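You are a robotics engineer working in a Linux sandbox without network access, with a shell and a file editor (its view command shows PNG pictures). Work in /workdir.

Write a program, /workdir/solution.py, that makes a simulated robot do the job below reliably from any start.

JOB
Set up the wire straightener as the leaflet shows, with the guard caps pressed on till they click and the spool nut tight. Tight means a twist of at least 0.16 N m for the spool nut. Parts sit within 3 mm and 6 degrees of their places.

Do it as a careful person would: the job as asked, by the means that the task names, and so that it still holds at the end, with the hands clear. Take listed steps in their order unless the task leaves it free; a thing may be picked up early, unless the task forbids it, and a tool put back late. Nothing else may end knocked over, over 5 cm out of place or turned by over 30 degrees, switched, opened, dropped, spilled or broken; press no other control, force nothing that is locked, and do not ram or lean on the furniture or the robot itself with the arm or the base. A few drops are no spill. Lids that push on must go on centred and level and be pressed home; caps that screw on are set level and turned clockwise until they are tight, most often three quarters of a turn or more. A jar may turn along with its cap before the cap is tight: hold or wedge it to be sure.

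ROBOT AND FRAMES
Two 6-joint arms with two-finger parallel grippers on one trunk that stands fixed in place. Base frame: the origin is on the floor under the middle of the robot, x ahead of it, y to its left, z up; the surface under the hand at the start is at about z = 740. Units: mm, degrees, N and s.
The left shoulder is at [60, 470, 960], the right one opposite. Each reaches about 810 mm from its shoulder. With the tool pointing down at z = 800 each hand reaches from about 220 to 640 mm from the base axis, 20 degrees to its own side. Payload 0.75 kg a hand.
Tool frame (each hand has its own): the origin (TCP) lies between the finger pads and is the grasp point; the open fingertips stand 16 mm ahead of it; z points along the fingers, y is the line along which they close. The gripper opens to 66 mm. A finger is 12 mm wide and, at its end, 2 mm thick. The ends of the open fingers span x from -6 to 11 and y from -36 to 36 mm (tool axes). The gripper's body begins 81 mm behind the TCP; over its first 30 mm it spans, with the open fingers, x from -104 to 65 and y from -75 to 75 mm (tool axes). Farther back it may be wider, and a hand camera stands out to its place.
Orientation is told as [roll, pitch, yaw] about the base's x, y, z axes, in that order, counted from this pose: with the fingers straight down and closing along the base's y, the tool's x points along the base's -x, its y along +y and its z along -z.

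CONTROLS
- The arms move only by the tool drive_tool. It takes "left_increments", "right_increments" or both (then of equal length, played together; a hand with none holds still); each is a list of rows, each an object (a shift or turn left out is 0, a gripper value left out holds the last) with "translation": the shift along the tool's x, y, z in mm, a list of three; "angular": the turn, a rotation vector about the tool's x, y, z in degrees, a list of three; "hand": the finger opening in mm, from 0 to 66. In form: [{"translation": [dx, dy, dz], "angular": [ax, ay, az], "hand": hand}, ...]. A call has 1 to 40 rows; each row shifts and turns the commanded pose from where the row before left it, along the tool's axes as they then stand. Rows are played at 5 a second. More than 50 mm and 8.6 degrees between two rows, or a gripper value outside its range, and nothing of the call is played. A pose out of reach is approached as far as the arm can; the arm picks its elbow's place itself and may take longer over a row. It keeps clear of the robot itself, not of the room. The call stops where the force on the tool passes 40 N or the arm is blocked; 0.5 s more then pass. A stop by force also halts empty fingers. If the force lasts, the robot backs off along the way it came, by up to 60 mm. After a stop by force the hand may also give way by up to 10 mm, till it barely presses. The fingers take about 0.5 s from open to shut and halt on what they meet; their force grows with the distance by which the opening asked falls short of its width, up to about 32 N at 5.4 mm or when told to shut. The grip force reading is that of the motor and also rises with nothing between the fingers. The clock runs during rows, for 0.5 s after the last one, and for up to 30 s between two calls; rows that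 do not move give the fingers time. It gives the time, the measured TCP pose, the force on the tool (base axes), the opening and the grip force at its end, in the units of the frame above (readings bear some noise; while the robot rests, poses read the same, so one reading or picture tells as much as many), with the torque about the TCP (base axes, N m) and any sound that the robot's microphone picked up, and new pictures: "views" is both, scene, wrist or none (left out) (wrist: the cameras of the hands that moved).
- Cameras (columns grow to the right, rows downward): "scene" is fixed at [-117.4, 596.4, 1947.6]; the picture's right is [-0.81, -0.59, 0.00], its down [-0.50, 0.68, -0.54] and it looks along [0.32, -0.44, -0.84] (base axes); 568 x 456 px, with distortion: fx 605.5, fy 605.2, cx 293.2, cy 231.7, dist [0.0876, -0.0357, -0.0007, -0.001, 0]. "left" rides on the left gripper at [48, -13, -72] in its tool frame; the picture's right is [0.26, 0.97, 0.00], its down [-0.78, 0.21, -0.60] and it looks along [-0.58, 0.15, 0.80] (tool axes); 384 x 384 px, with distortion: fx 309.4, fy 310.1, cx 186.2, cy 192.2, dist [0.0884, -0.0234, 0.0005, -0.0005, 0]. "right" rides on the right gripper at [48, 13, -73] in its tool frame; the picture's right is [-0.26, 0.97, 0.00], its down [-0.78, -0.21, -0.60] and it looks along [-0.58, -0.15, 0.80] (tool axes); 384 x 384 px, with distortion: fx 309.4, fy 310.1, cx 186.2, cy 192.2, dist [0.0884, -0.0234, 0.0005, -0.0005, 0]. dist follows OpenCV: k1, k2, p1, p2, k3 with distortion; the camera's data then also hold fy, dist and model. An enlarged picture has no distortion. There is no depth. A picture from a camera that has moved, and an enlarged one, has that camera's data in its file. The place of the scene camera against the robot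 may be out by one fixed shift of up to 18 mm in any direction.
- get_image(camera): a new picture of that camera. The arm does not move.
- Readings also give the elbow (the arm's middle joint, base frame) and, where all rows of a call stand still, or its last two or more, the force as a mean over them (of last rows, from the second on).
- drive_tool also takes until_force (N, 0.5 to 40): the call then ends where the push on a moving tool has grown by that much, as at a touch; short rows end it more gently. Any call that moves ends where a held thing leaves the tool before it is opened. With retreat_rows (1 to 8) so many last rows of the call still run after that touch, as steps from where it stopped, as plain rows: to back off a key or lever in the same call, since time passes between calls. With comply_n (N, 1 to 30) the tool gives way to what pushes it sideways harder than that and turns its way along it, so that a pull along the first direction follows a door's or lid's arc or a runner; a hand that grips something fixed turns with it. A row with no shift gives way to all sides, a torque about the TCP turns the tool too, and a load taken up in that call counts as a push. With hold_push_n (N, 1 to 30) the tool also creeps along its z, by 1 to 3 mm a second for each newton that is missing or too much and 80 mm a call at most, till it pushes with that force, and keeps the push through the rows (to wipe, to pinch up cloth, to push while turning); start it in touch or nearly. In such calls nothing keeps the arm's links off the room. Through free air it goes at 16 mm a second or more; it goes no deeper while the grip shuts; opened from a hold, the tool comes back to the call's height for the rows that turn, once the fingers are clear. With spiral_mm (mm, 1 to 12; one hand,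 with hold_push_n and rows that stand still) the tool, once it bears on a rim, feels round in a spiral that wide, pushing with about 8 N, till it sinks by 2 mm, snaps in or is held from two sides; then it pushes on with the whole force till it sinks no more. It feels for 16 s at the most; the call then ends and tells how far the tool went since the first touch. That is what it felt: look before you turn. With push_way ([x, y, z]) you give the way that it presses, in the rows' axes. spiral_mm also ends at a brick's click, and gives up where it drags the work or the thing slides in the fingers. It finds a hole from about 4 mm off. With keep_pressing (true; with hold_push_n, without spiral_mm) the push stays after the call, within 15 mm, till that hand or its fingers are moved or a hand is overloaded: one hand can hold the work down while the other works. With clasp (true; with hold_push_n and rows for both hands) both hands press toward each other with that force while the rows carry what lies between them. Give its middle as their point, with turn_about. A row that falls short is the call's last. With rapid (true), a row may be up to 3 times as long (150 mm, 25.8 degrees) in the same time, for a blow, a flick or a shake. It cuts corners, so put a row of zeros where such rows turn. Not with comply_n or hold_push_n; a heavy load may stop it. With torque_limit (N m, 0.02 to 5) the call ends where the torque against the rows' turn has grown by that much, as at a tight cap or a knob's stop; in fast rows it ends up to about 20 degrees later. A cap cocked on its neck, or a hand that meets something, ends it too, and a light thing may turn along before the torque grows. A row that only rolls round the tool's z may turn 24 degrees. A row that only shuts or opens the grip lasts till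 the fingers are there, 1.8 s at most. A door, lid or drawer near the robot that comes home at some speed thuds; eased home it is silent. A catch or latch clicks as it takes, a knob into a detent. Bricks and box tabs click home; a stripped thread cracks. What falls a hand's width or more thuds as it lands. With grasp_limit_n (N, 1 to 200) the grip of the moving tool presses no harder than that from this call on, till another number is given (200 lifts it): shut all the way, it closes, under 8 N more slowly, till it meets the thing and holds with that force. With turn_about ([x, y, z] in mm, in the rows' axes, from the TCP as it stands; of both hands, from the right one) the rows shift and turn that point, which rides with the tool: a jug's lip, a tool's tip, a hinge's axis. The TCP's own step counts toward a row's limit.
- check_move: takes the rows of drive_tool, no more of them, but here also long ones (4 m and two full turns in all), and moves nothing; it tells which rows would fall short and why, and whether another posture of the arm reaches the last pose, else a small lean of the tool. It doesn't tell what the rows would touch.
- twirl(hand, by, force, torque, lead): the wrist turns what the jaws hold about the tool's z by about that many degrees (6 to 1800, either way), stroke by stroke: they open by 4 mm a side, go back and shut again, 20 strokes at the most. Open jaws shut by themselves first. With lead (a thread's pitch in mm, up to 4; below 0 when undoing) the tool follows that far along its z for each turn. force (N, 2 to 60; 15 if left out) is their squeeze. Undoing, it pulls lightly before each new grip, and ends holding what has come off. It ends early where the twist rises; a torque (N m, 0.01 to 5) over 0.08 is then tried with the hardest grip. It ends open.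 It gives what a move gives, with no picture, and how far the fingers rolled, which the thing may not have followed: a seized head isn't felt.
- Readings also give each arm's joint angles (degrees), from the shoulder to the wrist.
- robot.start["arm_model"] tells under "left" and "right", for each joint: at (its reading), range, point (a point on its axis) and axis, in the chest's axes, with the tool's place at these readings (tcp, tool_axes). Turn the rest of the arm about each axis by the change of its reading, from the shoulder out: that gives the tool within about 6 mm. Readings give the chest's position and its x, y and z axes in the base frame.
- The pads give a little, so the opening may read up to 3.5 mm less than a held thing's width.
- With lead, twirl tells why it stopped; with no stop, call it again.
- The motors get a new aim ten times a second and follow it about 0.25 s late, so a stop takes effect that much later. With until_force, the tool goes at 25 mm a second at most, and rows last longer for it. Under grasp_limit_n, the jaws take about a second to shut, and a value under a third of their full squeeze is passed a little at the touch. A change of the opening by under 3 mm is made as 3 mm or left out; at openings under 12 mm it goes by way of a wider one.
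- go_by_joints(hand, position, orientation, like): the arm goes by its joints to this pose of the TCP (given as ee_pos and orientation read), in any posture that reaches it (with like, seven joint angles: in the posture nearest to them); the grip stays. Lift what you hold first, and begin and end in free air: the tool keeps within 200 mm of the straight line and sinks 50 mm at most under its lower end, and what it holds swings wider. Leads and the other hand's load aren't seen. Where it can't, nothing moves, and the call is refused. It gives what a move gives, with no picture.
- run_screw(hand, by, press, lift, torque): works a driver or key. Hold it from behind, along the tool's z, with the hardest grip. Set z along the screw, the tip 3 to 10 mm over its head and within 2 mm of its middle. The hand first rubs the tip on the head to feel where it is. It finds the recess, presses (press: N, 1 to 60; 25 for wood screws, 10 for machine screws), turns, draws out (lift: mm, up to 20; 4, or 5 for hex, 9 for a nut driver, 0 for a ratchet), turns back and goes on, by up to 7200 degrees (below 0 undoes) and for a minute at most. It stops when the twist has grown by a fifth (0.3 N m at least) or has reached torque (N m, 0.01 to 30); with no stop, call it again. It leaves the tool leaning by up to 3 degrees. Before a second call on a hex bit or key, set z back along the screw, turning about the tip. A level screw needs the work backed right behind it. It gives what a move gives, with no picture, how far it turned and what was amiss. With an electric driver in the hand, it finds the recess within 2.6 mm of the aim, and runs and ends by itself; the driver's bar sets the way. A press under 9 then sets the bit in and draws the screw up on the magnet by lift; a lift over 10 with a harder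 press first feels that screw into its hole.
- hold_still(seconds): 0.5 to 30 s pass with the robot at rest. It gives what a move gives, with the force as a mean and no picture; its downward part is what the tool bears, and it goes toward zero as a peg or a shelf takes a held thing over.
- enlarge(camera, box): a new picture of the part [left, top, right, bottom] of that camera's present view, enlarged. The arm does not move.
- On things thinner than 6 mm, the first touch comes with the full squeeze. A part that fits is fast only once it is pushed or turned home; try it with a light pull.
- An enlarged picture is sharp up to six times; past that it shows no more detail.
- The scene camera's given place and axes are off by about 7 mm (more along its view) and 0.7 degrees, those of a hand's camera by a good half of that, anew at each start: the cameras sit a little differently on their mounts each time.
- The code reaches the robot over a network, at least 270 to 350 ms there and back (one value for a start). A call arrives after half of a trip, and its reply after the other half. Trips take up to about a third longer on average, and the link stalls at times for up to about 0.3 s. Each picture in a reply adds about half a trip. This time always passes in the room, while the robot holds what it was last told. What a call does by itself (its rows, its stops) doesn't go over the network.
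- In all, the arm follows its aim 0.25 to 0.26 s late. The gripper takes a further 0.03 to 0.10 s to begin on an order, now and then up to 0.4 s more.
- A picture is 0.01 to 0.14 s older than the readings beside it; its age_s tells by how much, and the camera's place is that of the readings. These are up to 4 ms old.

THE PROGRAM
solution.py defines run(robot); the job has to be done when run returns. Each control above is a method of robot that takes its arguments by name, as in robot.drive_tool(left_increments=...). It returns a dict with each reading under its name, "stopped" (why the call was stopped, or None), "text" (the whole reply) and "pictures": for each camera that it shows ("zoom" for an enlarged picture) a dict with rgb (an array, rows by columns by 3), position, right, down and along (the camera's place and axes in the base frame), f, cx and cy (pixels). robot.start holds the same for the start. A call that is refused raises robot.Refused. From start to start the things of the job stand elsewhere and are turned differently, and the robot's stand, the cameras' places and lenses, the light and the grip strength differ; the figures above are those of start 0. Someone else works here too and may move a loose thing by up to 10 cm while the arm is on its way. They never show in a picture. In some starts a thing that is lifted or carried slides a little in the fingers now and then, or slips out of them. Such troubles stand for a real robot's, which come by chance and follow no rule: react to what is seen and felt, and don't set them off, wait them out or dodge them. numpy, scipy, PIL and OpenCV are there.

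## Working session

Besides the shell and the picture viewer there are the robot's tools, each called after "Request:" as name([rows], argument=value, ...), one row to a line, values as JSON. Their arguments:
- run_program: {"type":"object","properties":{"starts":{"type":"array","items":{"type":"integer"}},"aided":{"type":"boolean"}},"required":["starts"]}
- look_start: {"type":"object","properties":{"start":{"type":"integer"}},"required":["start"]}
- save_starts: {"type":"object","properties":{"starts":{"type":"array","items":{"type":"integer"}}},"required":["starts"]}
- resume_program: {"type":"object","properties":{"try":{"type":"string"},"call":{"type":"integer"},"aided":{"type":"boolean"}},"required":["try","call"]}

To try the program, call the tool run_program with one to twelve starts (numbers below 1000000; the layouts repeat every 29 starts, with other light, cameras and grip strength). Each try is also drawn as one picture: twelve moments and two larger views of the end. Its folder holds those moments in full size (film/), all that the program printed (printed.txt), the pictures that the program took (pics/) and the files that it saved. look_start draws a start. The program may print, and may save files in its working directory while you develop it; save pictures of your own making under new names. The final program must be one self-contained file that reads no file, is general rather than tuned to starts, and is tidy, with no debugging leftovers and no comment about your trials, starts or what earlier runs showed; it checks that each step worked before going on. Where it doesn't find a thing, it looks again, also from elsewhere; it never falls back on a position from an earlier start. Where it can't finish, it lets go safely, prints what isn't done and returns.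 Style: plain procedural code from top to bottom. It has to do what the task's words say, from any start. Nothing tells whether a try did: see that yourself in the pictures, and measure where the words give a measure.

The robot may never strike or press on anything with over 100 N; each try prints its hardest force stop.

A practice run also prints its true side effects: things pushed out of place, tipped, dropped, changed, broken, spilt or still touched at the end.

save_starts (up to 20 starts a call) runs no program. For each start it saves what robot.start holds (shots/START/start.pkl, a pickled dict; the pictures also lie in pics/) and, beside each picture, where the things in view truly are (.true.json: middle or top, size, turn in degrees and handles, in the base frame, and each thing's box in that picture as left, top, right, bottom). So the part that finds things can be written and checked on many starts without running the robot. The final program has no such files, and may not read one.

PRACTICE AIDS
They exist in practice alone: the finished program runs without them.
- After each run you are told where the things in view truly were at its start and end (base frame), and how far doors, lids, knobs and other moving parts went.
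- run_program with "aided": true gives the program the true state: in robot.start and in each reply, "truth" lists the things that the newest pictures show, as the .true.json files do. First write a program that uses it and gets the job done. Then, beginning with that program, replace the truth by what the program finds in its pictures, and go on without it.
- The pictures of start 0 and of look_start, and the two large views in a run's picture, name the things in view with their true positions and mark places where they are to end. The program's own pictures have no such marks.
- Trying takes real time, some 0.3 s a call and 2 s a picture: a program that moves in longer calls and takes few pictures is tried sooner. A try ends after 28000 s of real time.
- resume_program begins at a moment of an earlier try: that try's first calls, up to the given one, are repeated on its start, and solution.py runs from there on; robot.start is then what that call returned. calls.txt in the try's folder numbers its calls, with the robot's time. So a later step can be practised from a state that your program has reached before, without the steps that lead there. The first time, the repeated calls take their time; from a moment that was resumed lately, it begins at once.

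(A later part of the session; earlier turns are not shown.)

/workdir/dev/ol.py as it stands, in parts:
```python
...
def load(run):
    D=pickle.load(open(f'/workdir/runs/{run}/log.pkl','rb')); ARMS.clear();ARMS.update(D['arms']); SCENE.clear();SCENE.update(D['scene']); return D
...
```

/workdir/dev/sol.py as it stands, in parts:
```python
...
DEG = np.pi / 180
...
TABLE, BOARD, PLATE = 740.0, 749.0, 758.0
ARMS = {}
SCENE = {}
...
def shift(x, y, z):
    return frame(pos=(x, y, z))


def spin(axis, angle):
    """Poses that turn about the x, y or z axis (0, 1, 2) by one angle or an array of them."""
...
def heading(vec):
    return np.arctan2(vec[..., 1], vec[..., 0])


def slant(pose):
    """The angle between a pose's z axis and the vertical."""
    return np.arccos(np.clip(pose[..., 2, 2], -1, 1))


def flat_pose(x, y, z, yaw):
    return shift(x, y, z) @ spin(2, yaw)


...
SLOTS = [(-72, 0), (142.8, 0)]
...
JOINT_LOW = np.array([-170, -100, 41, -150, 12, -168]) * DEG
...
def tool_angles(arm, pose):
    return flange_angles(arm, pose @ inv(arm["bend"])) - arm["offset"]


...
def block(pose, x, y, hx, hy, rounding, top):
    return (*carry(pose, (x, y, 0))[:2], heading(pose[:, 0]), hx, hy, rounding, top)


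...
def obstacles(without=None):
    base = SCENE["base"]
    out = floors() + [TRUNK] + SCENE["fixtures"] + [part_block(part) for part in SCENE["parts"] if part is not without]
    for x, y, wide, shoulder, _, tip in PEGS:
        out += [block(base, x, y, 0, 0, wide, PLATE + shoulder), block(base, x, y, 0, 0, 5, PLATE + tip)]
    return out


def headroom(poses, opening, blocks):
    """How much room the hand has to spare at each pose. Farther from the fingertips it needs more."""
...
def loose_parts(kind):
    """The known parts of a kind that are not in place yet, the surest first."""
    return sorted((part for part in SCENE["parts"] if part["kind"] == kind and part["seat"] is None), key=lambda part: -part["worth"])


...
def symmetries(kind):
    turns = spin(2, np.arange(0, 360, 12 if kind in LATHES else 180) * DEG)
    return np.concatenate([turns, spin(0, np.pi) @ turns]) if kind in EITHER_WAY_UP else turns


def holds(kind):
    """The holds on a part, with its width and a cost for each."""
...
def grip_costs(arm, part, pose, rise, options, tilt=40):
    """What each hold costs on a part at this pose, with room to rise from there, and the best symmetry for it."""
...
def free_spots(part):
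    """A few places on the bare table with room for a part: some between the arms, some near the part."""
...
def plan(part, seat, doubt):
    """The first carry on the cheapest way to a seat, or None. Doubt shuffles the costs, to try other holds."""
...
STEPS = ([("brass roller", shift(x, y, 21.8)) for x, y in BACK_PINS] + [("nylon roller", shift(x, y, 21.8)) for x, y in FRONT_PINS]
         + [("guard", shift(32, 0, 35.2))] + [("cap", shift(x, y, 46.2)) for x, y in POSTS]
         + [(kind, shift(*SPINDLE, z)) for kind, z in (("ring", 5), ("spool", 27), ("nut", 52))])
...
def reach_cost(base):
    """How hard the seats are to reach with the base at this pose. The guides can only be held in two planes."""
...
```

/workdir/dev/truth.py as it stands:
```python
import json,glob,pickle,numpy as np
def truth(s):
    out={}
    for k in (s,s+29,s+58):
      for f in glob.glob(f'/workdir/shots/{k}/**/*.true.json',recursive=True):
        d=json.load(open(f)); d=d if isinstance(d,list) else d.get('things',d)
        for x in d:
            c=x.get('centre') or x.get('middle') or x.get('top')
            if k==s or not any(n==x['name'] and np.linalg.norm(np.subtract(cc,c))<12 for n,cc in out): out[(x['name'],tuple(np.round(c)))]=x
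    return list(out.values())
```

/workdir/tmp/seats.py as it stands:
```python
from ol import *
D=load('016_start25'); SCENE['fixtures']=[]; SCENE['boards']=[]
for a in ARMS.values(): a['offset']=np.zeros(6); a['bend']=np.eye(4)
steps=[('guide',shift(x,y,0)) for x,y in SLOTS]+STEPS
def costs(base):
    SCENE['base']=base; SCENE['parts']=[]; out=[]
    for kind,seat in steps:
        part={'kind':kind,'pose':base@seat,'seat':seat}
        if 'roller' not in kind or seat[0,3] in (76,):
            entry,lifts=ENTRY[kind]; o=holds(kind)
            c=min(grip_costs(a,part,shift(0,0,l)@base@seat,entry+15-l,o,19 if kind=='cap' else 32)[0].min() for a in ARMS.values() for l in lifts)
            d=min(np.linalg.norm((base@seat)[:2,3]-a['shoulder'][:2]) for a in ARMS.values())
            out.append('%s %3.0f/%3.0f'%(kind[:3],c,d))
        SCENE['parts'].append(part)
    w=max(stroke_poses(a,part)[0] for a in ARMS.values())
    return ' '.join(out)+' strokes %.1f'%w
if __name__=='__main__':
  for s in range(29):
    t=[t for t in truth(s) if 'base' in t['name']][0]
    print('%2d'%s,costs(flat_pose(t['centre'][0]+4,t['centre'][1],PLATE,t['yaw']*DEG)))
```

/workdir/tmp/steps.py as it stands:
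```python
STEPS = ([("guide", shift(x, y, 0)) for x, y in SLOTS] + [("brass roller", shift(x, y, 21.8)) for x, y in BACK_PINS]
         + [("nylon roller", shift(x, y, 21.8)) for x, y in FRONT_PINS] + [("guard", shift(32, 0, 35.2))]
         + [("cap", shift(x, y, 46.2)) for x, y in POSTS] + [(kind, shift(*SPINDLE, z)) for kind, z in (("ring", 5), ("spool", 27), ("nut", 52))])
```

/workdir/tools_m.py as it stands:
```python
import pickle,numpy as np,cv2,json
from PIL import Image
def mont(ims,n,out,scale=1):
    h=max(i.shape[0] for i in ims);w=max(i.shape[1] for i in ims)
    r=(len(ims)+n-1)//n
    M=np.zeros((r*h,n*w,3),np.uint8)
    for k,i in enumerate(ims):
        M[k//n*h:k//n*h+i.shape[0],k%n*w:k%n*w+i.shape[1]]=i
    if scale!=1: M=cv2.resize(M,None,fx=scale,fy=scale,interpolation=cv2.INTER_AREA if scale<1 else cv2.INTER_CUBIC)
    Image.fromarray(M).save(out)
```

```bash
cd /workdir; cat dev/ol.py dev/pl.py tmp/seats2.py; grep -h SHORT runs/017_start37/trace.txt; python - <<'E'
import pickle
D=pickle.load(open('/workdir/runs/017_start37/log.pkl','rb'))
for i,(c,o,r,a) in enumerate(D['log']):
    if 'out of reach' in r['text']: print(i+1,[l for l in r['text'].split('\n') if 'reach' in l], r.get('left_joint angles'))
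E
```

```text
import sys;sys.path[:0]=['/workdir/dev','/workdir']
from sol import *
import sol
from tools_m import mont
from truth import truth
np.set_printoptions(precision=2, suppress=True, linewidth=200)
def load(run):
    D=pickle.load(open(f'/workdir/runs/{run}/log.pkl','rb')); ARMS.clear();ARMS.update(D['arms']); SCENE.clear();SCENE.update(D['scene']); return D
def topic(p):
    pic=picture(p['rgb'],p['f'],p['c'],p['camera']); pic['free']=np.unpackbits(p['free'])[:384*384].reshape(384,384).copy(); return pic
def ortho(pics,x0=180,x1=900,y0=-620,y1=620,k=.6,z=745):
    X,Y=np.meshgrid(np.arange(x1,x0,-1/k),np.arange(y1,y0,-1/k),indexing='ij'); P=np.stack([X,Y,X*0+z],-1); out=np.zeros(X.shape+(3,),np.uint8); best=np.full(X.shape,1e9)
    for p in pics:
        uv=project(p,P); d=np.linalg.norm(P-p['camera'][:3,3],axis=-1); ok=in_view(p,uv)&(d<best)&(carry(inv(p['camera']),P)[...,2]>50)
        out[ok]=sample(p['rgb'],uv)[ok]; best[ok]=d[ok]
    return out,lambda x,y:(int((y1-y)*k),int((x1-x)*k))
def show(p,s=1,which=None,gam=.8,label=''):
    im=cv2.resize(np.uint8((p['rgb']/255)**gam*255),None,fx=s,fy=s,interpolation=cv2.INTER_CUBIC)
    if p['fits']:
        sc,_,uv=max(p['fits'],key=lambda f:f[0]) if which is None else p['fits'][which]; label+=' %.2f'%sc
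        for u in uv: cv2.circle(im,tuple(np.int32((u*s+(s-1)/2)*16)),12,(255,0,255),-1,cv2.LINE_AA,4)
    cv2.putText(im,f"c{p['call']} {p['hand'][0]}{label}",(3,13),0,.45,(0,255,0),1); return im
from ol import *
exec(open('tmp/steps.py').read())
KIND={'brake ring':'ring','wire spool':'spool','roller guard':'guard','wire guide':'guide','spool nut':'nut','guard cap':'cap','brass roller':'brass roller','nylon roller':'nylon roller'}
def dry(s):
    D=load(f'011_start{s}'); SCENE['parts']=[p for p in SCENE['parts'] if p['worth']>.95]; out=[]
    for p in SCENE['parts']:
        if p['kind'] in LATHES and slant(p['pose'])<12*DEG: p['pose']=shift(*p['pose'][:3,3])
    steps=list(STEPS); steps[:2]=sorted(steps[:2],key=lambda st:-np.linalg.norm((SCENE['base']@st[1])[:3,3]-ARMS['left']['shoulder']))
    for kind,seat in steps:
        L=loose_parts(kind)
        if not L: out.append(kind+' none'); continue
        p=L[0]; txt=kind[:4]+'%d:'%(slant(p['pose'])/DEG); t=time.time()
        for k in range(4):
            m=plan(p,seat,0)
            if m is None: txt+=' FAIL'; break
            a,b=p['pose']@m['grip'],m['pose']@m['put']
            txt+=' %s(%.0f t%d>%d%s)'%(m['arm']['hand'][0],m['cost'],180-slant(a)/DEG,180-slant(b)/DEG,' +%d'%m['lift'] if m['lift'] else '')
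            p['pose']=m['pose']
            if m['seat'] is not None and np.allclose(m['seat'],seat): break
        p['pose']=SCENE['base']@seat; p['seat']=seat; out.append(txt+(' %.0fs'%(time.time()-t) if time.time()-t>2 else ''))
    print(s,' | '.join(out))
for s in sys.argv[1:]: dry(int(s))
from seats import *
for s in range(29):
    T=truth(s); t=[t for t in T if 'base' in t['name']][0]
    SCENE['boards']=[flat_pose(b['centre'][0]+4,b['centre'][1],BOARD,b['yaw']*DEG) for n in ('spool board','roller board') for b in [b for b in T if b['name']==n][:1]]
    SCENE['base']=flat_pose(t['centre'][0]+4,t['centre'][1],PLATE,t['yaw']*DEG); SCENE['parts']=[]; t0=time.time()
    if reach_cost(SCENE['base'])<1: continue
    print(s,end=' '); b=better_place()
    if b is not None: print('   %.0fs'%(time.time()-t0),costs(b))
[349 683] SHORT w 1 (row 1: the arm would meet the robot's body; short by 6.0 mm and 1.0 degrees)
[351 685] SHORT w 2 (row 2: the arm would meet the robot's body; short by 5.0 mm and 0.0 degrees)
[352 686] SHORT w 4 (row 4: the arm would meet the robot's body; short by 3.0 mm and 0.0 degrees)
349 ["left hand out of reach, approached as far as the arm can: row 1 (row 1: the arm would meet the robot's body; short by 6.0 mm and 1.0 degrees)"] [73.6, 53.6, 0.0, 63.4, -11.9, 91.0, -17.8]
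351 ["left hand out of reach, approached as far as the arm can: row 2 (row 2: the arm would meet the robot's body; short by 5.0 mm and 0.0 degrees)"] [73.6, 53.6, 0.0, 63.4, -11.9, 90.4, -17.5]
352 ["left hand out of reach, approached as far as the arm can: row 4 (row 4: the arm would meet the robot's body; short by 3.0 mm and 0.0 degrees)"] [73.6, 54.1, 0.0, 62.5, -11.9, 90.5, -17.5]
```

```bash
cd /workdir; cat > tmp/g1.py <<'E'
from ol import *
for run in ('017_start32','017_start46','017_start35'):
    D=load(run)
    G=[p for p in SCENE['parts'] if p['kind']=='guard']
    T=[t for t in truth(int(run.split('start')[1])%29) if 'roller guard' in t['name']][0]
    print(run,T['centre'],T['yaw'],[ (p['pose'][:3,3],heading(p['pose'][:,0])/DEG) for p in G], SCENE['boards'][1][:3,3], heading(SCENE['boards'][1][:,0])/DEG, ARMS['right']['offset']/DEG)
    g={'kind':'guard','pose':flat_pose(T['centre'][0]+4,T['centre'][1],764,heading(SCENE['boards'][1][:,0])+np.pi/2),'seat':None,'worth':1}
    if G and G[0]['seat'] is None: g=G[0]
    SCENE['parts']=[p for p in SCENE['parts'] if p['kind'] not in('guard','cap','ring','spool','nut')]+[g]
    for low in (41,35,30,25):
        JOINT_LOW[2]=low*DEG
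        o=holds('guard'); arm=ARMS['right']
        c,t=grip_costs(arm,g,g['pose'],30,o)
        k=c.argmin(); P=g['pose']@symmetries('guard')[t[k]]@o[0][k]
        m=plan(g,STEPS[5][1],0)
        print(low,np.isfinite(c).sum(),c.min(),tool_angles(arm,P)/DEG,m and (m['cost'],m['seat'] is None))
    P=(g['pose']@symmetries('guard')[:,None]@o[0]).reshape(-1,4,4); q=tool_angles(arm,P)/DEG
    for k in np.argsort(-q[:,2])[:400:40]: print(q[k],headroom(P[k:k+1],63,obstacles(g)))
E
./py tmp/g1.py
```

```text
017_start32 [670.0, -358.0, 764.0] -98.0 [(array([ 675.85, -351.08,  763.05]), np.float64(82.03335668645296))] [ 594.05 -340.44  749.  ] -8.0 [ 1.49  0.22 -0.13 -2.5  -1.49 -2.07]
41 130 5.190416960621789 [  6.96  59.45  48.66  12.28  58.82 -76.92] None
35 164 5.190416960621789 [  6.96  59.45  48.66  12.28  58.82 -76.92] None
30 183 5.190416960621789 [  6.96  59.45  48.66  12.28  58.82 -76.92] None
25 183 5.190416960621789 [  6.96  59.45  48.66  12.28  58.82 -76.92] None
[-1.69 56.75 57.   30.66 55.96 83.09] [-5.78]
[  -2.78   60.15   54.78   44.99   58.27 -106.52] [-4.82]
[ 4.02 58.08 52.54 21.14 56.39 94.84] [7.08]
[  -5.05   61.72   50.14   42.73   65.06 -103.1 ] [-6.37]
[  -3.12   62.53   48.87   42.6    64.25 -101.23] [2.47]
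[-1.79 64.12 47.15 42.91 63.72 79.76] [-0.32]
[ 1.59 63.47 45.37 35.19 62.89 87.5 ] [5.83]
[  9.86  61.67  43.25  -7.96  67.48 -64.39] [-5.72]
[ 10.73  63.07  40.75   4.3   64.29 -68.92] [4.22]
[  7.46  64.69  37.47  12.94  68.44 105.01] [8.71]
017_start46 [675.0, -320.0, 764.0] -90.0 [(array([ 678.43, -317.68,  764.54]), np.float64(89.96955014309447))] [ 599. -317.  749.] 0.0 [-0.94 -0.11 -0.09  2.63 -0.56 -0.12]
41 42 6.121833559664496 [  9.86  62.88  43.06  15.66  61.37 -89.81] None
35 74 6.121833559664496 [  9.86  62.88  43.06  15.66  61.37 -89.81] (np.float64(23.315421896826102), False)
30 85 6.121833559664496 [  9.86  62.88  43.06  15.66  61.37 -89.81] (np.float64(23.09180284485854), False)
25 85 6.121833559664496 [  9.86  62.88  43.06  15.66  61.37 -89.81] (np.float64(23.09180284485854), False)
[  4.16  61.75  46.41  24.11  61.92 -99.84] [-6.03]
[ 7.2  62.82 43.68 17.   62.12 86.92] [3.21]
[ 5.01 65.39 42.19 31.04 63.72 77.94] [4.33]
[ 8.82 65.53 40.43 23.36 62.42 85.54] [-1.22]
[ 13.14  64.73  37.81   1.75  65.56 100.3 ] [7.13]
[  4.15  68.84  34.49  28.93  70.62 -97.86] [2.59]
[ 1.46 69.68 33.07 29.51 73.02 79.94] [-5.55]
[ 16.04  68.07  30.98 -17.31  74.03 109.76] [-7.28]
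[  7.54  72.53  29.19  34.67  70.82 -96.11] [-5.72]
[ 8.52 73.29 26.26 28.39 72.11 87.91] [-6.09]
017_start35 [675.0, -320.0, 764.0] -90.0 [(array([496.6 , -28.28, 793.24]), np.float64(-112.37017781168784))] [ 599. -321.  749.] 0.0 [-0.49 -0.1   0.36  1.28 -1.52  0.4 ]
41 42 6.371769074009081 [ 8.33 63.22 42.59 17.79 62.41 88.06] (np.float64(13.036559355222266), False)
35 69 6.371769074009081 [ 8.33 63.22 42.59 17.79 62.41 88.06] (np.float64(13.036559355222266), False)
30 81 6.371769074009081 [ 8.33 63.22 42.59 17.79 62.41 88.06] (np.float64(13.036559355222266), False)
25 81 6.371769074009081 [ 8.33 63.22 42.59 17.79 62.41 88.06] (np.float64(13.036559355222266), False)
[ 4.72 61.56 45.48 18.79 62.41 83.87] [-6.]
[ 9.05 61.88 43.29  3.87 63.35 95.56] [-6.5]
[ 10.1   62.93  41.62   2.74  64.03 -82.85] [-5.49]
[ 11.79  63.1   40.14   2.27  65.24 -80.91] [6.27]
[ 13.35  64.34  37.65 -10.1   69.01 105.69] [-5.58]
[  3.78  67.84  34.2   23.4   71.66 -95.74] [-4.52]
[  7.4   67.72  32.39  16.3   71.96 -89.33] [5.62]
[ 8.53 68.47 30.95 10.51 72.53 93.84] [2.69]
[  9.87  68.96  29.     3.17  74.57 -82.39] [-5.49]
[ 17.02  70.55  26.18 -16.33  76.81 110.21] [5.03]
```

```bash
cd /workdir; cat > tmp/g2.py <<'E'
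from ol import *
for run in ('017_start32','017_start46','017_start35'):
    D=load(run)
    G=[p for p in SCENE['parts'] if p['kind']=='guard']
    T=[t for t in truth(int(run.split('start')[1])%29) if 'roller guard' in t['name']][0]
    g={'kind':'guard','pose':flat_pose(T['centre'][0]+4,T['centre'][1],764,heading(SCENE['boards'][1][:,0])+np.pi/2),'seat':None,'worth':1}
    if G and G[0]['seat'] is None: g=G[0]
    SCENE['parts']=[p for p in SCENE['parts'] if p['kind'] not in('guard','cap','ring','spool','nut')]+[g]
    print(run,SCENE['base'][:3,3],heading(SCENE['base'][:,0])/DEG,(SCENE['base']@STEPS[5][1])[:3,3],len(free_spots(g)))
    o=holds('guard')
    for low in (41,33):
      JOINT_LOW[2]=low*DEG
      for arm in ARMS.values():
        c,t=grip_costs(arm,g,g['pose'],30,o)
        c2,t2=grip_costs(arm,g,SCENE['base']@STEPS[5][1],31,o,32)
        c3,t3=grip_costs(arm,g,shift(-25,0,0)@g['pose'],31,o,32)
        print(low,arm['hand'],np.isfinite(c).sum(),c.min(),np.isfinite(c2).sum(),c2.min(),(c+c2).min(),'near',(c+c3).min(),(c3+c2).min())
E
./py tmp/g2.py; ./py tmp/seats2.py 2>&1 | cut -c1-250; cat tmp/seats.py
```

```text
017_start32 [534.68  -6.06 758.09] -59.320407968189905 [551.05 -33.55 793.3 ] 8
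41 left 0 inf 118 4.033314338211973 inf near inf inf
41 right 130 5.190416960621789 0 inf inf near 9.207818602144588 inf
33 left 0 inf 156 4.033314338211973 inf near inf inf
33 right 174 5.190416960621789 0 inf inf near 9.207818602144588 inf
017_start46 [552.6  -27.85 758.99] 12.209790264805942 [584.21 -21.03 793.87] 8
41 left 0 inf 0 inf inf near inf inf
41 right 42 6.121833559664496 124 4.453542241493703 inf near 10.443596275835379 14.097853514808687
33 left 0 inf 0 inf inf near inf inf
33 right 78 6.121833559664496 174 4.453542241493703 20.87944246936067 near 10.359260194887607 13.871573523380302
017_start35 [508.8    1.27 758.02] -112.37017781168784 [496.6  -28.28 793.24] 8
41 left 0 inf 32 6.686225856761849 inf near inf inf
41 right 42 6.371769074009081 668 2.169994765345353 10.036559355222266 near 10.834557875793015 7.6927649530782585
33 left 0 inf 94 6.686225856761849 inf near inf inf
33 right 75 6.371769074009081 743 2.169994765345353 10.036559355222266 near 10.741557117364273 7.6927649530782585
3 [0 0] better place 16.0 (np.float64(2.4), array([-30., -30.,   0.,   0.,   0., -24.]))
   4s gui   2/595 gui   3/637 bra   4/663 gua   4/668 cap   4/632 cap   3/628 rin   1/548 spo   1/548 nut   1/548 strokes 37.0
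4 [0 0] better place 6.3 (np.float64(1.4), array([-30., -30.,   0.,   0.,   0., -16.]))
   3s gui   2/603 gui   3/610 bra   3/636 gua   4/641 cap   4/640 cap   3/601 rin   1/556 spo   1/556 nut   1/556 strokes 37.0
5 [0 0] better place 2.0 False
6 [0 0] better place 1.3 False
9 [0 0] better place 7.8 (np.float64(0.9), array([-30., -30.,   0.,   0.,   0., -16.]))
   4s gui   2/522 gui   3/618 bra   2/591 gua   2/560 cap   2/549 cap   2/581 rin   1/510 spo   1/510 nut   1/510 strokes 37.0
17 [0 0] better place 67.1 (np.float64(9.2), array([-30.,  30.,   0.,   0.,   0.,  24.]))
   4s gui   2/585 gui   4/696 bra   3/665 gua   3/665 cap   3/620 cap   7/700 rin   1/533 spo   1/533 nut   1/533 strokes 37.0
19 [0 0] better place 1.3 False
25 [0 0] better place 4.3 (np.float64(0.8), array([ 30., -30.,   0.,   0.,   0.,  16.]))
   5s gui   2/588 gui   2/531 bra   2/558 gua   2/556 cap   2/594 cap   2/527 rin   2/611 spo   2/611 nut   2/611 strokes 9.1
27 [0 0] better place 4.8 (np.float64(0.8), array([ 30., -30.,   0.,   0.,   0.,  16.]))
   5s gui   2/593 gui   2/508 bra   2/564 gua   2/572 cap   3/602 cap   2/550 rin   2/610 spo   2/610 nut   2/610 strokes 9.2
from ol import *
D=load('016_start25'); SCENE['fixtures']=[]; SCENE['boards']=[]
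for a in ARMS.values(): a['offset']=np.zeros(6); a['bend']=np.eye(4)
steps=[('guide',shift(x,y,0)) for x,y in SLOTS]+STEPS
def costs(base):
    SCENE['base']=base; SCENE['parts']=[]; out=[]
    for kind,seat in steps:
        part={'kind':kind,'pose':base@seat,'seat':seat}
        if 'roller' not in kind or seat[0,3] in (76,):
            entry,lifts=ENTRY[kind]; o=holds(kind)
            c=min(grip_costs(a,part,shift(0,0,l)@base@seat,entry+15-l,o,19 if kind=='cap' else 32)[0].min() for a in ARMS.values() for l in lifts)
            d=min(np.linalg.norm((base@seat)[:2,3]-a['shoulder'][:2]) for a in ARMS.values())
            out.append('%s %3.0f/%3.0f'%(kind[:3],c,d))
        SCENE['parts'].append(part)
    w=max(stroke_poses(a,part)[0] for a in ARMS.values())
    return ' '.join(out)+' strokes %.1f'%w
if __name__=='__main__':
  for s in range(29):
    t=[t for t in truth(s) if 'base' in t['name']][0]
    print('%2d'%s,costs(flat_pose(t['centre'][0]+4,t['centre'][1],PLATE,t['yaw']*DEG)))
```

```bash
cd /workdir; cat dev/truth.py; ./py - <<'E'
from ol import *
for t in truth(3): print(t)
E
cat tmp/t3.py
```

```text
import json,glob,pickle,numpy as np
def truth(s):
    out={}
    for k in (s,s+29,s+58):
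      for f in glob.glob(f'/workdir/shots/{k}/**/*.true.json',recursive=True):
        d=json.load(open(f)); d=d if isinstance(d,list) else d.get('things',d)
        for x in d:
            c=x.get('centre') or x.get('middle') or x.get('top')
            if k==s or not any(n==x['name'] and np.linalg.norm(np.subtract(cc,c))<12 for n,cc in out): out[(x['name'],tuple(np.round(c)))]=x
    return list(out.values())
{'name': 'straightener base', 'centre': [575.0, 15.0, 779.0], 'size': [320.0, 90.0, 78.0], 'yaw': -44.0, 'tilt': 0, 'foot_top_z': [740.0, 817.0], 'box': [46, 110, 148, 224]}
{'name': 'brake ring', 'centre': [460.0, 416.0, 750.0], 'size': [40.0, 40.0, 10.0], 'yaw': -162.0, 'tilt': 16, 'foot_top_z': [739.0, 762.0], 'box': [324, 176, 340, 184]}
{'name': 'wire spool', 'centre': [731.0, 408.0, 763.0], 'size': [54.0, 54.0, 34.0], 'yaw': 14.0, 'tilt': 14, 'foot_top_z': [739.0, 787.0], 'box': [235, 292, 267, 323]}
{'name': 'brass roller', 'centre': [568.0, -234.0, 758.0], 'size': [22.0, 22.0, 18.0], 'yaw': -42.0, 'tilt': 0, 'foot_top_z': [749.0, 767.0]}
{'name': 'nylon roller', 'centre': [490.0, -249.0, 758.0], 'size': [22.0, 22.0, 18.0], 'yaw': -102.0, 'tilt': 0, 'foot_top_z': [749.0, 767.0]}
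{'name': 'brass roller', 'centre': [546.0, -278.0, 758.0], 'size': [22.0, 22.0, 18.0], 'yaw': -125.0, 'tilt': 0, 'foot_top_z': [749.0, 767.0]}
{'name': 'nylon roller', 'centre': [519.0, -421.0, 758.0], 'size': [22.0, 22.0, 18.0], 'yaw': -171.0, 'tilt': 0, 'foot_top_z': [749.0, 767.0]}
{'name': 'brass roller', 'centre': [605.0, -385.0, 758.0], 'size': [22.0, 22.0, 18.0], 'yaw': 43.0, 'tilt': 0, 'foot_top_z': [749.0, 767.0]}
{'name': 'roller guard', 'centre': [670.0, -358.0, 764.0], 'size': [168.0, 56.0, 6.0], 'yaw': -98.0, 'tilt': 0, 'foot_top_z': [761.0, 767.0]}
{'name': 'wire guide', 'centre': [520.0, 290.0, 773.0], 'size': [8.0, 18.0, 44.0], 'yaw': -90.0, 'tilt': 0, 'foot_top_z': [751.0, 795.0], 'box': [226, 204, 238, 226]}
{'name': 'wire guide', 'centre': [520.0, 225.0, 773.0], 'size': [8.0, 18.0, 44.0], 'yaw': -90.0, 'tilt': 0, 'foot_top_z': [751.0, 795.0], 'box': [184, 195, 193, 217]}
{'name': 'spool nut', 'centre': [463.0, 263.0, 749.0], 'size': [29.0, 29.0, 16.0], 'yaw': -1.0, 'tilt': 8, 'foot_top_z': [739.0, 759.0], 'box': [215, 157, 237, 179]}
{'name': 'guard cap', 'centre': [562.0, 259.0, 757.0], 'size': [18.0, 18.0, 16.0], 'yaw': 19.0, 'tilt': 0, 'foot_top_z': [749.0, 765.0], 'box': [196, 216, 208, 230]}
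{'name': 'guard cap', 'centre': [646.0, 357.0, 757.0], 'size': [18.0, 18.0, 16.0], 'yaw': 80.0, 'tilt': 0, 'foot_top_z': [749.0, 765.0], 'box': [235, 263, 247, 277]}
{'name': 'spool board', 'centre': [595.0, 310.0, 751.0], 'size': [240.0, 240.0, 23.0], 'yaw': -90.0, 'tilt': 0, 'foot_top_z': [740.0, 763.0], 'box': [140, 160, 294, 296]}
{'name': 'roller board', 'centre': [591.0, -347.0, 750.0], 'size': [240.0, 240.0, 21.0], 'yaw': -98.0, 'tilt': 0, 'foot_top_z': [740.0, 761.0]}
from ol import *
ims=[]
for run in sys.argv[1:]:
    D=load(run)
    pics=[topic(p) for p in D['pics'] if p['f']<330 and p['tool'][2,3]>950 and p['call']<110 and p['base'] is not None][-12:]
    ids=[i for i,p in enumerate(D['pics']) if p['f']<330 and p['tool'][2,3]>950 and p['call']<110 and p['base'] is not None][-12:]
    map_table(pics)
    im,px=ortho(pics,k=.5)
    for b in SCENE['fixtures']:
        if b[6]==860: cv2.line(im,px(b[0]-200,b[1]-20),px(b[0]-200,b[1]+20),(255,0,255),2)
    for s in SCENE['spots']: cv2.circle(im,px(s[0],s[1]),1,(0,0,255),-1)
    ims.append(im)
mont(ims,2,'tmp/a.png')
```

```bash
cd /workdir; for s in 32 38 56 46; do echo == $s; sed -n '/better place/,/=====/p' runs/017_start$s/trace.txt | cut -c1-130 | grep -v "^.*spot"; done; cat > tmp/g3.py <<'E'
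from ol import *
for run in ('017_start32','017_start38','017_start56'):
    D=load(run); last=None
    for i,p in enumerate(D['pics']):
        b=p['base']
        if b is not None and 70<p['call']<150 and (last is None or np.abs(b-last).max()>2):
            print(run,p['call'],b[:2,3],heading(b[:,0])/DEG); last=b
E
./py tmp/g3.py
```

```text
== 32
[92 175] better place 15.8 (np.float64(2.2), array([-30., -30.,   0.,   0.,   0., -24.]))
[92 175] drag right [104 -18  24] [-81.7  -20.09   0.  ] 4.593597234388722 48
[97 202] STOPPED drive_tool stopped in row 9 (right hand): the held thing left the tool; the commanded pose is now the
[97 202] dragged [37.1  9.4 -3.4] [-2.8 -3.   1.7] 0.0
[104 216] drag right [104 -18  24] [-69.96 -10.21   0.  ] 3.663781151331951 36
[108 228] STOPPED drive_tool stopped in row 12 (right hand): the held thing left the tool; the commanded pose is now th
[108 228] dragged [ 9.7  4.9 -1. ] [-2.4 -1.7 -1.3] 0.0
[115 237] drag right [104 -18  24] [-50.29   3.73   0.  ] 2.6948654930584475 36
[119 250] STOPPED drive_tool stopped in row 11 (right hand): the held thing left the tool; the commanded pose is now th
[119 250] dragged [-2.1  1.7 -0.3] [-1.2 -1.9  0.2] 0.0
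[126 259] drag right [104 -18  24] [-31.31  14.7    0.  ] 2.4083007176450377 30
[132 272] dragged [ 19.5 -22.3   1. ] [ 27.3  11.9 -11.1] 13.9
[133 275] dragged [ 15.7 -23.8   1. ] [15.6  1.3 -7. ] 13.9
[134 277] dragged [ 15.2 -24.2   1.3] [ 5.9 -6.2 -2.5] 13.9
[139 285] ===== guide [142.8   0.    0. ]
== 38
[93 180] better place 5.1 (np.float64(0.8), array([-14., -14.,   0.,   0.,   0., -16.]))
[93 180] drag right [104 -18  24] [-25.39 -40.79   0.  ] 2.3890504315938226 24
[99 202] dragged [ 7.2 -0.7  3.8] [ 24.8  16.9 -11.3] 13.9
[100 204] dragged [ 4.3 -6.5  4.1] [ 26.   15.2 -10.9] 13.9
[101 206] dragged [ 4.2 -6.6  3.7] [18.3  8.8  1.2] 13.6
[106 213] drag right [-125    0   24] [-1.98 21.16  0.  ] 1.608870909491658 6
[110 222] dragged [ 9.4 -8.8 -1.8] [ -4.4 -12.6   1.1] 0.0
[111 224] STOPPED drive_tool stopped in row 4 (right hand): the held thing left the tool; the commanded pose is now the
[111 224] dragged [-2.5  3.  -2.7] [-0.2 -1.9  0.1] 0.0
[118 233] drag right [-125    0   24] [-0.95 21.6   0.  ] 1.6088674324444379 6
[123 243] dragged [  6.1 -13.5  -1.3] [ 1.3 -6.2  0.8] 6.1
[124 246] STOPPED drive_tool stopped in row 6 (right hand): the held thing left the tool; the commanded pose is now the
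[124 246] dragged [-9.4  9.6 -1.8] [4.3 8.3 0.3] 0.0
[131 255] drag right [-125    0   24] [-0.28 21.78  0.  ] 1.6088651217276375 6
[137 266] dragged [  3. -18.  -3.] [-11.8 -26.9  10.7] 9.6
[138 269] STOPPED drive_tool stopped in row 7 (right hand): the held thing left the tool; the commanded pose is now the
[138 269] dragged [-7.6  9.8 -0.9] [2.  4.4 0.6] 0.0
[145 278] ===== guide [142.8   0.    0. ]
== 56
[94 177] better place 4.5 (np.float64(0.8), array([ 30., -30.,   0.,   0.,   0.,   8.]))
[94 177] drag left [-125    0   24] [-42.48  37.01   0.  ] 3.080144854794953 36
[100 200] dragged [13.4 13.8  4.1] [ 22.6 -13.4 -12.4] 9.8
[101 202] dragged [12.  14.9  4.4] [15.5 -2.1 -8.1] 9.7
[102 205] dragged [11.8 15.1  4.3] [14.8 -3.2  1.2] 9.7
[107 213] drag left [104 -18  24] [-23.82   1.89   0.  ] 1.7390666879065342 6
[111 223] dragged [19.3  5.8  0.5] [ 19.3 -21.7 -11. ] 13.7
[112 225] dragged [17.5  8.5  0.6] [ 19.3 -14.1 -12.6] 13.7
[113 228] dragged [17.6  8.4  0.5] [-4.1 22.6  6.5] 13.7
[118 236] drag left [-125    0   24] [-17.48 -11.     0.  ] 2.31970195688614 24
[122 246] dragged [15.1 13.6 -2. ] [ 27.2 -15.7 -12.1] 9.7
[123 248] dragged [12.8 16.3 -1.8] [ 21.3  -4.4 -16.2] 9.8
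[124 251] dragged [12.4 17.1 -1.6] [ 16.8  -1.4 -12.7] 9.7
[129 259] drag left [-125    0   24] [-14.15 -16.55   0.  ] 2.261963079649683 24
[135 271] dragged [15.8 15.4  1.8] [ 22.4 -11.   -7.8] 9.7
[136 274] dragged [15.2 16.1  2.1] [17.  -2.8 -9.6] 9.8
[137 276] dragged [14.2 17.2  2.1] [ 12.2   2.4 -10.1] 9.7
[142 284] ===== guide [-72.   0.   0.]
== 46
[91 173] better place 66.7 (np.float64(8.7), array([-30.,  30.,   0.,   0.,   0.,  24.]))
[91 173] drag left [104 -18  24] [-45.35  65.86   0.  ] inf 180
[91 173] ===== guide [142.8   0.    0. ]
017_start32 71 [574.07  19.57] -43.031865505679306
017_start32 115 [567.44  13.33] -46.446635752857624
017_start32 126 [556.72   4.74] -52.10103586699782
017_start32 139 [546.17  -2.2 ] -57.1757679894731
017_start32 142 [538.56  -6.5 ] -60.617401000475375
017_start38 72 [449.34 -39.39] -3.1229281373112037
017_start38 118 [439.48 -63.72] -14.252437830534163
017_start56 71 [476.69  19.08] -164.3469403048473
017_start56 118 [462.15  44.04] -152.8141540755789
017_start56 129 [458.31  48.99] -155.503411121769
017_start56 142 [456.41  51.5 ] -153.96580712119538
017_start56 144 [455.1  53.6] -153.28519811976005
```

```bash
cd /workdir; cat > tmp/dry.py <<'E'
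from ol import *
KIND={'brake ring':'ring','wire spool':'spool','roller guard':'guard','wire guide':'guide','spool nut':'nut','guard cap':'cap','brass roller':'brass roller','nylon roller':'nylon roller'}
def setup(s):
    D=load('016_start25')
    for a in ARMS.values(): a['offset']=np.zeros(6); a['bend']=np.eye(4)
    T=truth(s); t=[t for t in T if 'base' in t['name']][0]
    B=[flat_pose(b['centre'][0]+4,b['centre'][1],BOARD,((b['yaw']+45)%90-45)*DEG) for n in ('spool board','roller board') for b in [b for b in T if b['name']==n][:1]]
    SCENE['boards']=B; SCENE['base']=flat_pose(t['centre'][0]+4,t['centre'][1],PLATE,t['yaw']*DEG); SCENE['parts']=[]
    front=min(b[0,3] for b in B)
    SCENE['fixtures']=[block(B[0], -75, -52.5, 17, 60, 0, 763), (400, B[1][1, 3] - 500, 0, 900, 200, 0, 2000)]+[block(B[1], 80, y, 41, 6, 0, 761) for y in (-42, 42)]
    SCENE['spots']=np.array([(x,y,TABLE) for x in np.arange(front-200,front+150,16) for y in np.arange(-500,500,16)])
    for t in T:
        if t['name'] in KIND:
            k=KIND[t['name']]; c=np.add(t['centre'],(4,0,0)); P=flat_pose(*c,t['yaw']*DEG)@spin(0,t['tilt']*DEG*(t['tilt']>12))
            if k=='guide': P=P@shift(0,0,-11)
            if not any(p['kind']==k and np.linalg.norm(p['pose'][:3,3]-P[:3,3])<15 for p in SCENE['parts']): SCENE['parts'].append({'kind':k,'pose':P,'seat':None,'worth':1})
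def dry(only=None):
    out=[]
    slots = sorted((shift(x, y, 0) for x, y in SLOTS), key=lambda slot: -np.linalg.norm((SCENE["base"] @ slot)[:3, 3] - ARMS["left"]["shoulder"]))
    for kind,seat in [('guide',s) for s in slots]+STEPS:
        L=loose_parts(kind)
        if not L: out.append(kind+' none'); continue
        p=L[0]; txt=kind[:3]+':'
        for k in range(4 if only is None or kind in only else 0):
            m=plan(p,seat,0)
            if m is None: txt+=' FAIL'; break
            a,b=p['pose']@m['grip'],m['pose']@m['put']
            txt+=' %s%.0f(%d>%d)'%(m['arm']['hand'][0],m['cost'],180-slant(a)/DEG,180-slant(b)/DEG)
            p['pose']=m['pose']
            if m['seat'] is not None and np.allclose(m['seat'],seat): break
        p['pose']=SCENE['base']@seat; p['seat']=seat
        if len(txt)>4: out.append(txt)
    return ' | '.join(out)
if __name__=='__main__':
    for s in map(int,sys.argv[1:]):
        setup(s); print(s,'%.1f'%reach_cost(SCENE['base']),dry(('guard','guide')),flush=True)
E
nproc; for a in "0 1 2 3 4 5 6" "7 8 9 10 11 12 13" "14 15 16 17 18 19 20" "21 22 23 24 25 26 27 28"; do OMP_NUM_THREADS=1 ./py tmp/dry.py $a > tmp/o_${a%% *}.txt & done; wait; cat tmp/o_0.txt tmp/o_7.txt tmp/o_14.txt tmp/o_21.txt
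```

```text
2
0 0.0 gui: l10(18>18) | gui: l6(0>0) | gua: r6(6>6)
1 0.0 gui: l15(6>6) r9(11>11) | gui: l6(6>6) | gua: r8(6>6)
2 0.0 gui: l12(30>30) | gui: l7(6>6) | gua: r6(0>0)
3 16.0 gui: l23(18>18) r15(48>48) | gui: l7(18>18) | gua: FAIL
4 6.3 gui: l18(24>24) r10(42>42) | gui: l8(24>24) | gua: FAIL
5 2.0 gui: l17(0>0) r10(24>24) | gui: l6(6>6) | gua: r11(13>13)
6 1.3 gui: l33(54>36) r17(42>48) | gui: l7(24>24) | gua: r13(21>21)
7 0.3 gui: l33(48>42) r18(42>48) | gui: l7(18>18) | gua: r9(29>29)
8 0.0 gui: l16(6>6) r9(24>24) | gui: l7(6>6) | gua: r6(6>6)
9 7.8 gui: FAIL | gui: l8(17>17) | gua: r8(24>24)
10 0.0 gui: l18(6>6) r11(29>29) | gui: l7(6>6) | gua: r6(0>0)
11 0.0 gui: l15(11>11) r8(11>11) | gui: l7(11>11) | gua: r6(0>0)
12 0.0 gui: l12(42>42) | gui: l6(0>0) | gua: r6(11>11)
13 0.2 gui: l32(48>42) r16(48>42) | gui: l7(11>11) | gua: r9(24>24)
14 0.0 gui: l22(11>11) r15(24>24) | gui: l7(11>11) | gua: r6(6>6)
15 0.0 gui: l16(11>11) r9(11>11) | gui: l7(11>11) | gua: r6(0>0)
16 0.3 gui: l18(18>18) r10(30>30) | gui: l7(18>18) | gua: r7(6>6)
17 67.1 gui: FAIL | gui: l12(30>30) | gua: FAIL
18 0.4 gui: l12(35>35) | gui: l10(35>35) | gua: r6(0>0)
19 1.3 gui: l21(29>29) r11(30>30) | gui: l9(29>29) | gua: r7(11>11)
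20 0.2 gui: l20(11>11) r13(36>36) | gui: l7(11>11) | gua: r9(24>24) | cap none
21 0.0 gui: l16(6>6) r9(24>24) | gui: l7(6>6) | gua: r6(0>0)
22 0.0 gui: l16(6>6) r9(24>24) | gui: l7(6>6) | gua: r6(0>0)
23 0.5 gui: l16(18>18) r8(24>24) | gui: l7(18>18) | gua: r10(9>9)
24 0.0 gui: l17(6>6) r10(30>30) | gui: l7(6>6) | gua: r6(6>6) | nut none
25 4.3 gui: l9(29>29) | gui: l7(0>0) | gua: r9(30>30)
26 0.0 gui: l11(18>18) | gui: l6(0>0) | gua: r7(11>11)
27 4.8 gui: l9(29>29) | gui: l7(11>11) | gua: r8(24>24)
28 0.0 gui: l17(18>18) r9(24>24) | gui: l8(18>18) | gua: r6(0>0)
```

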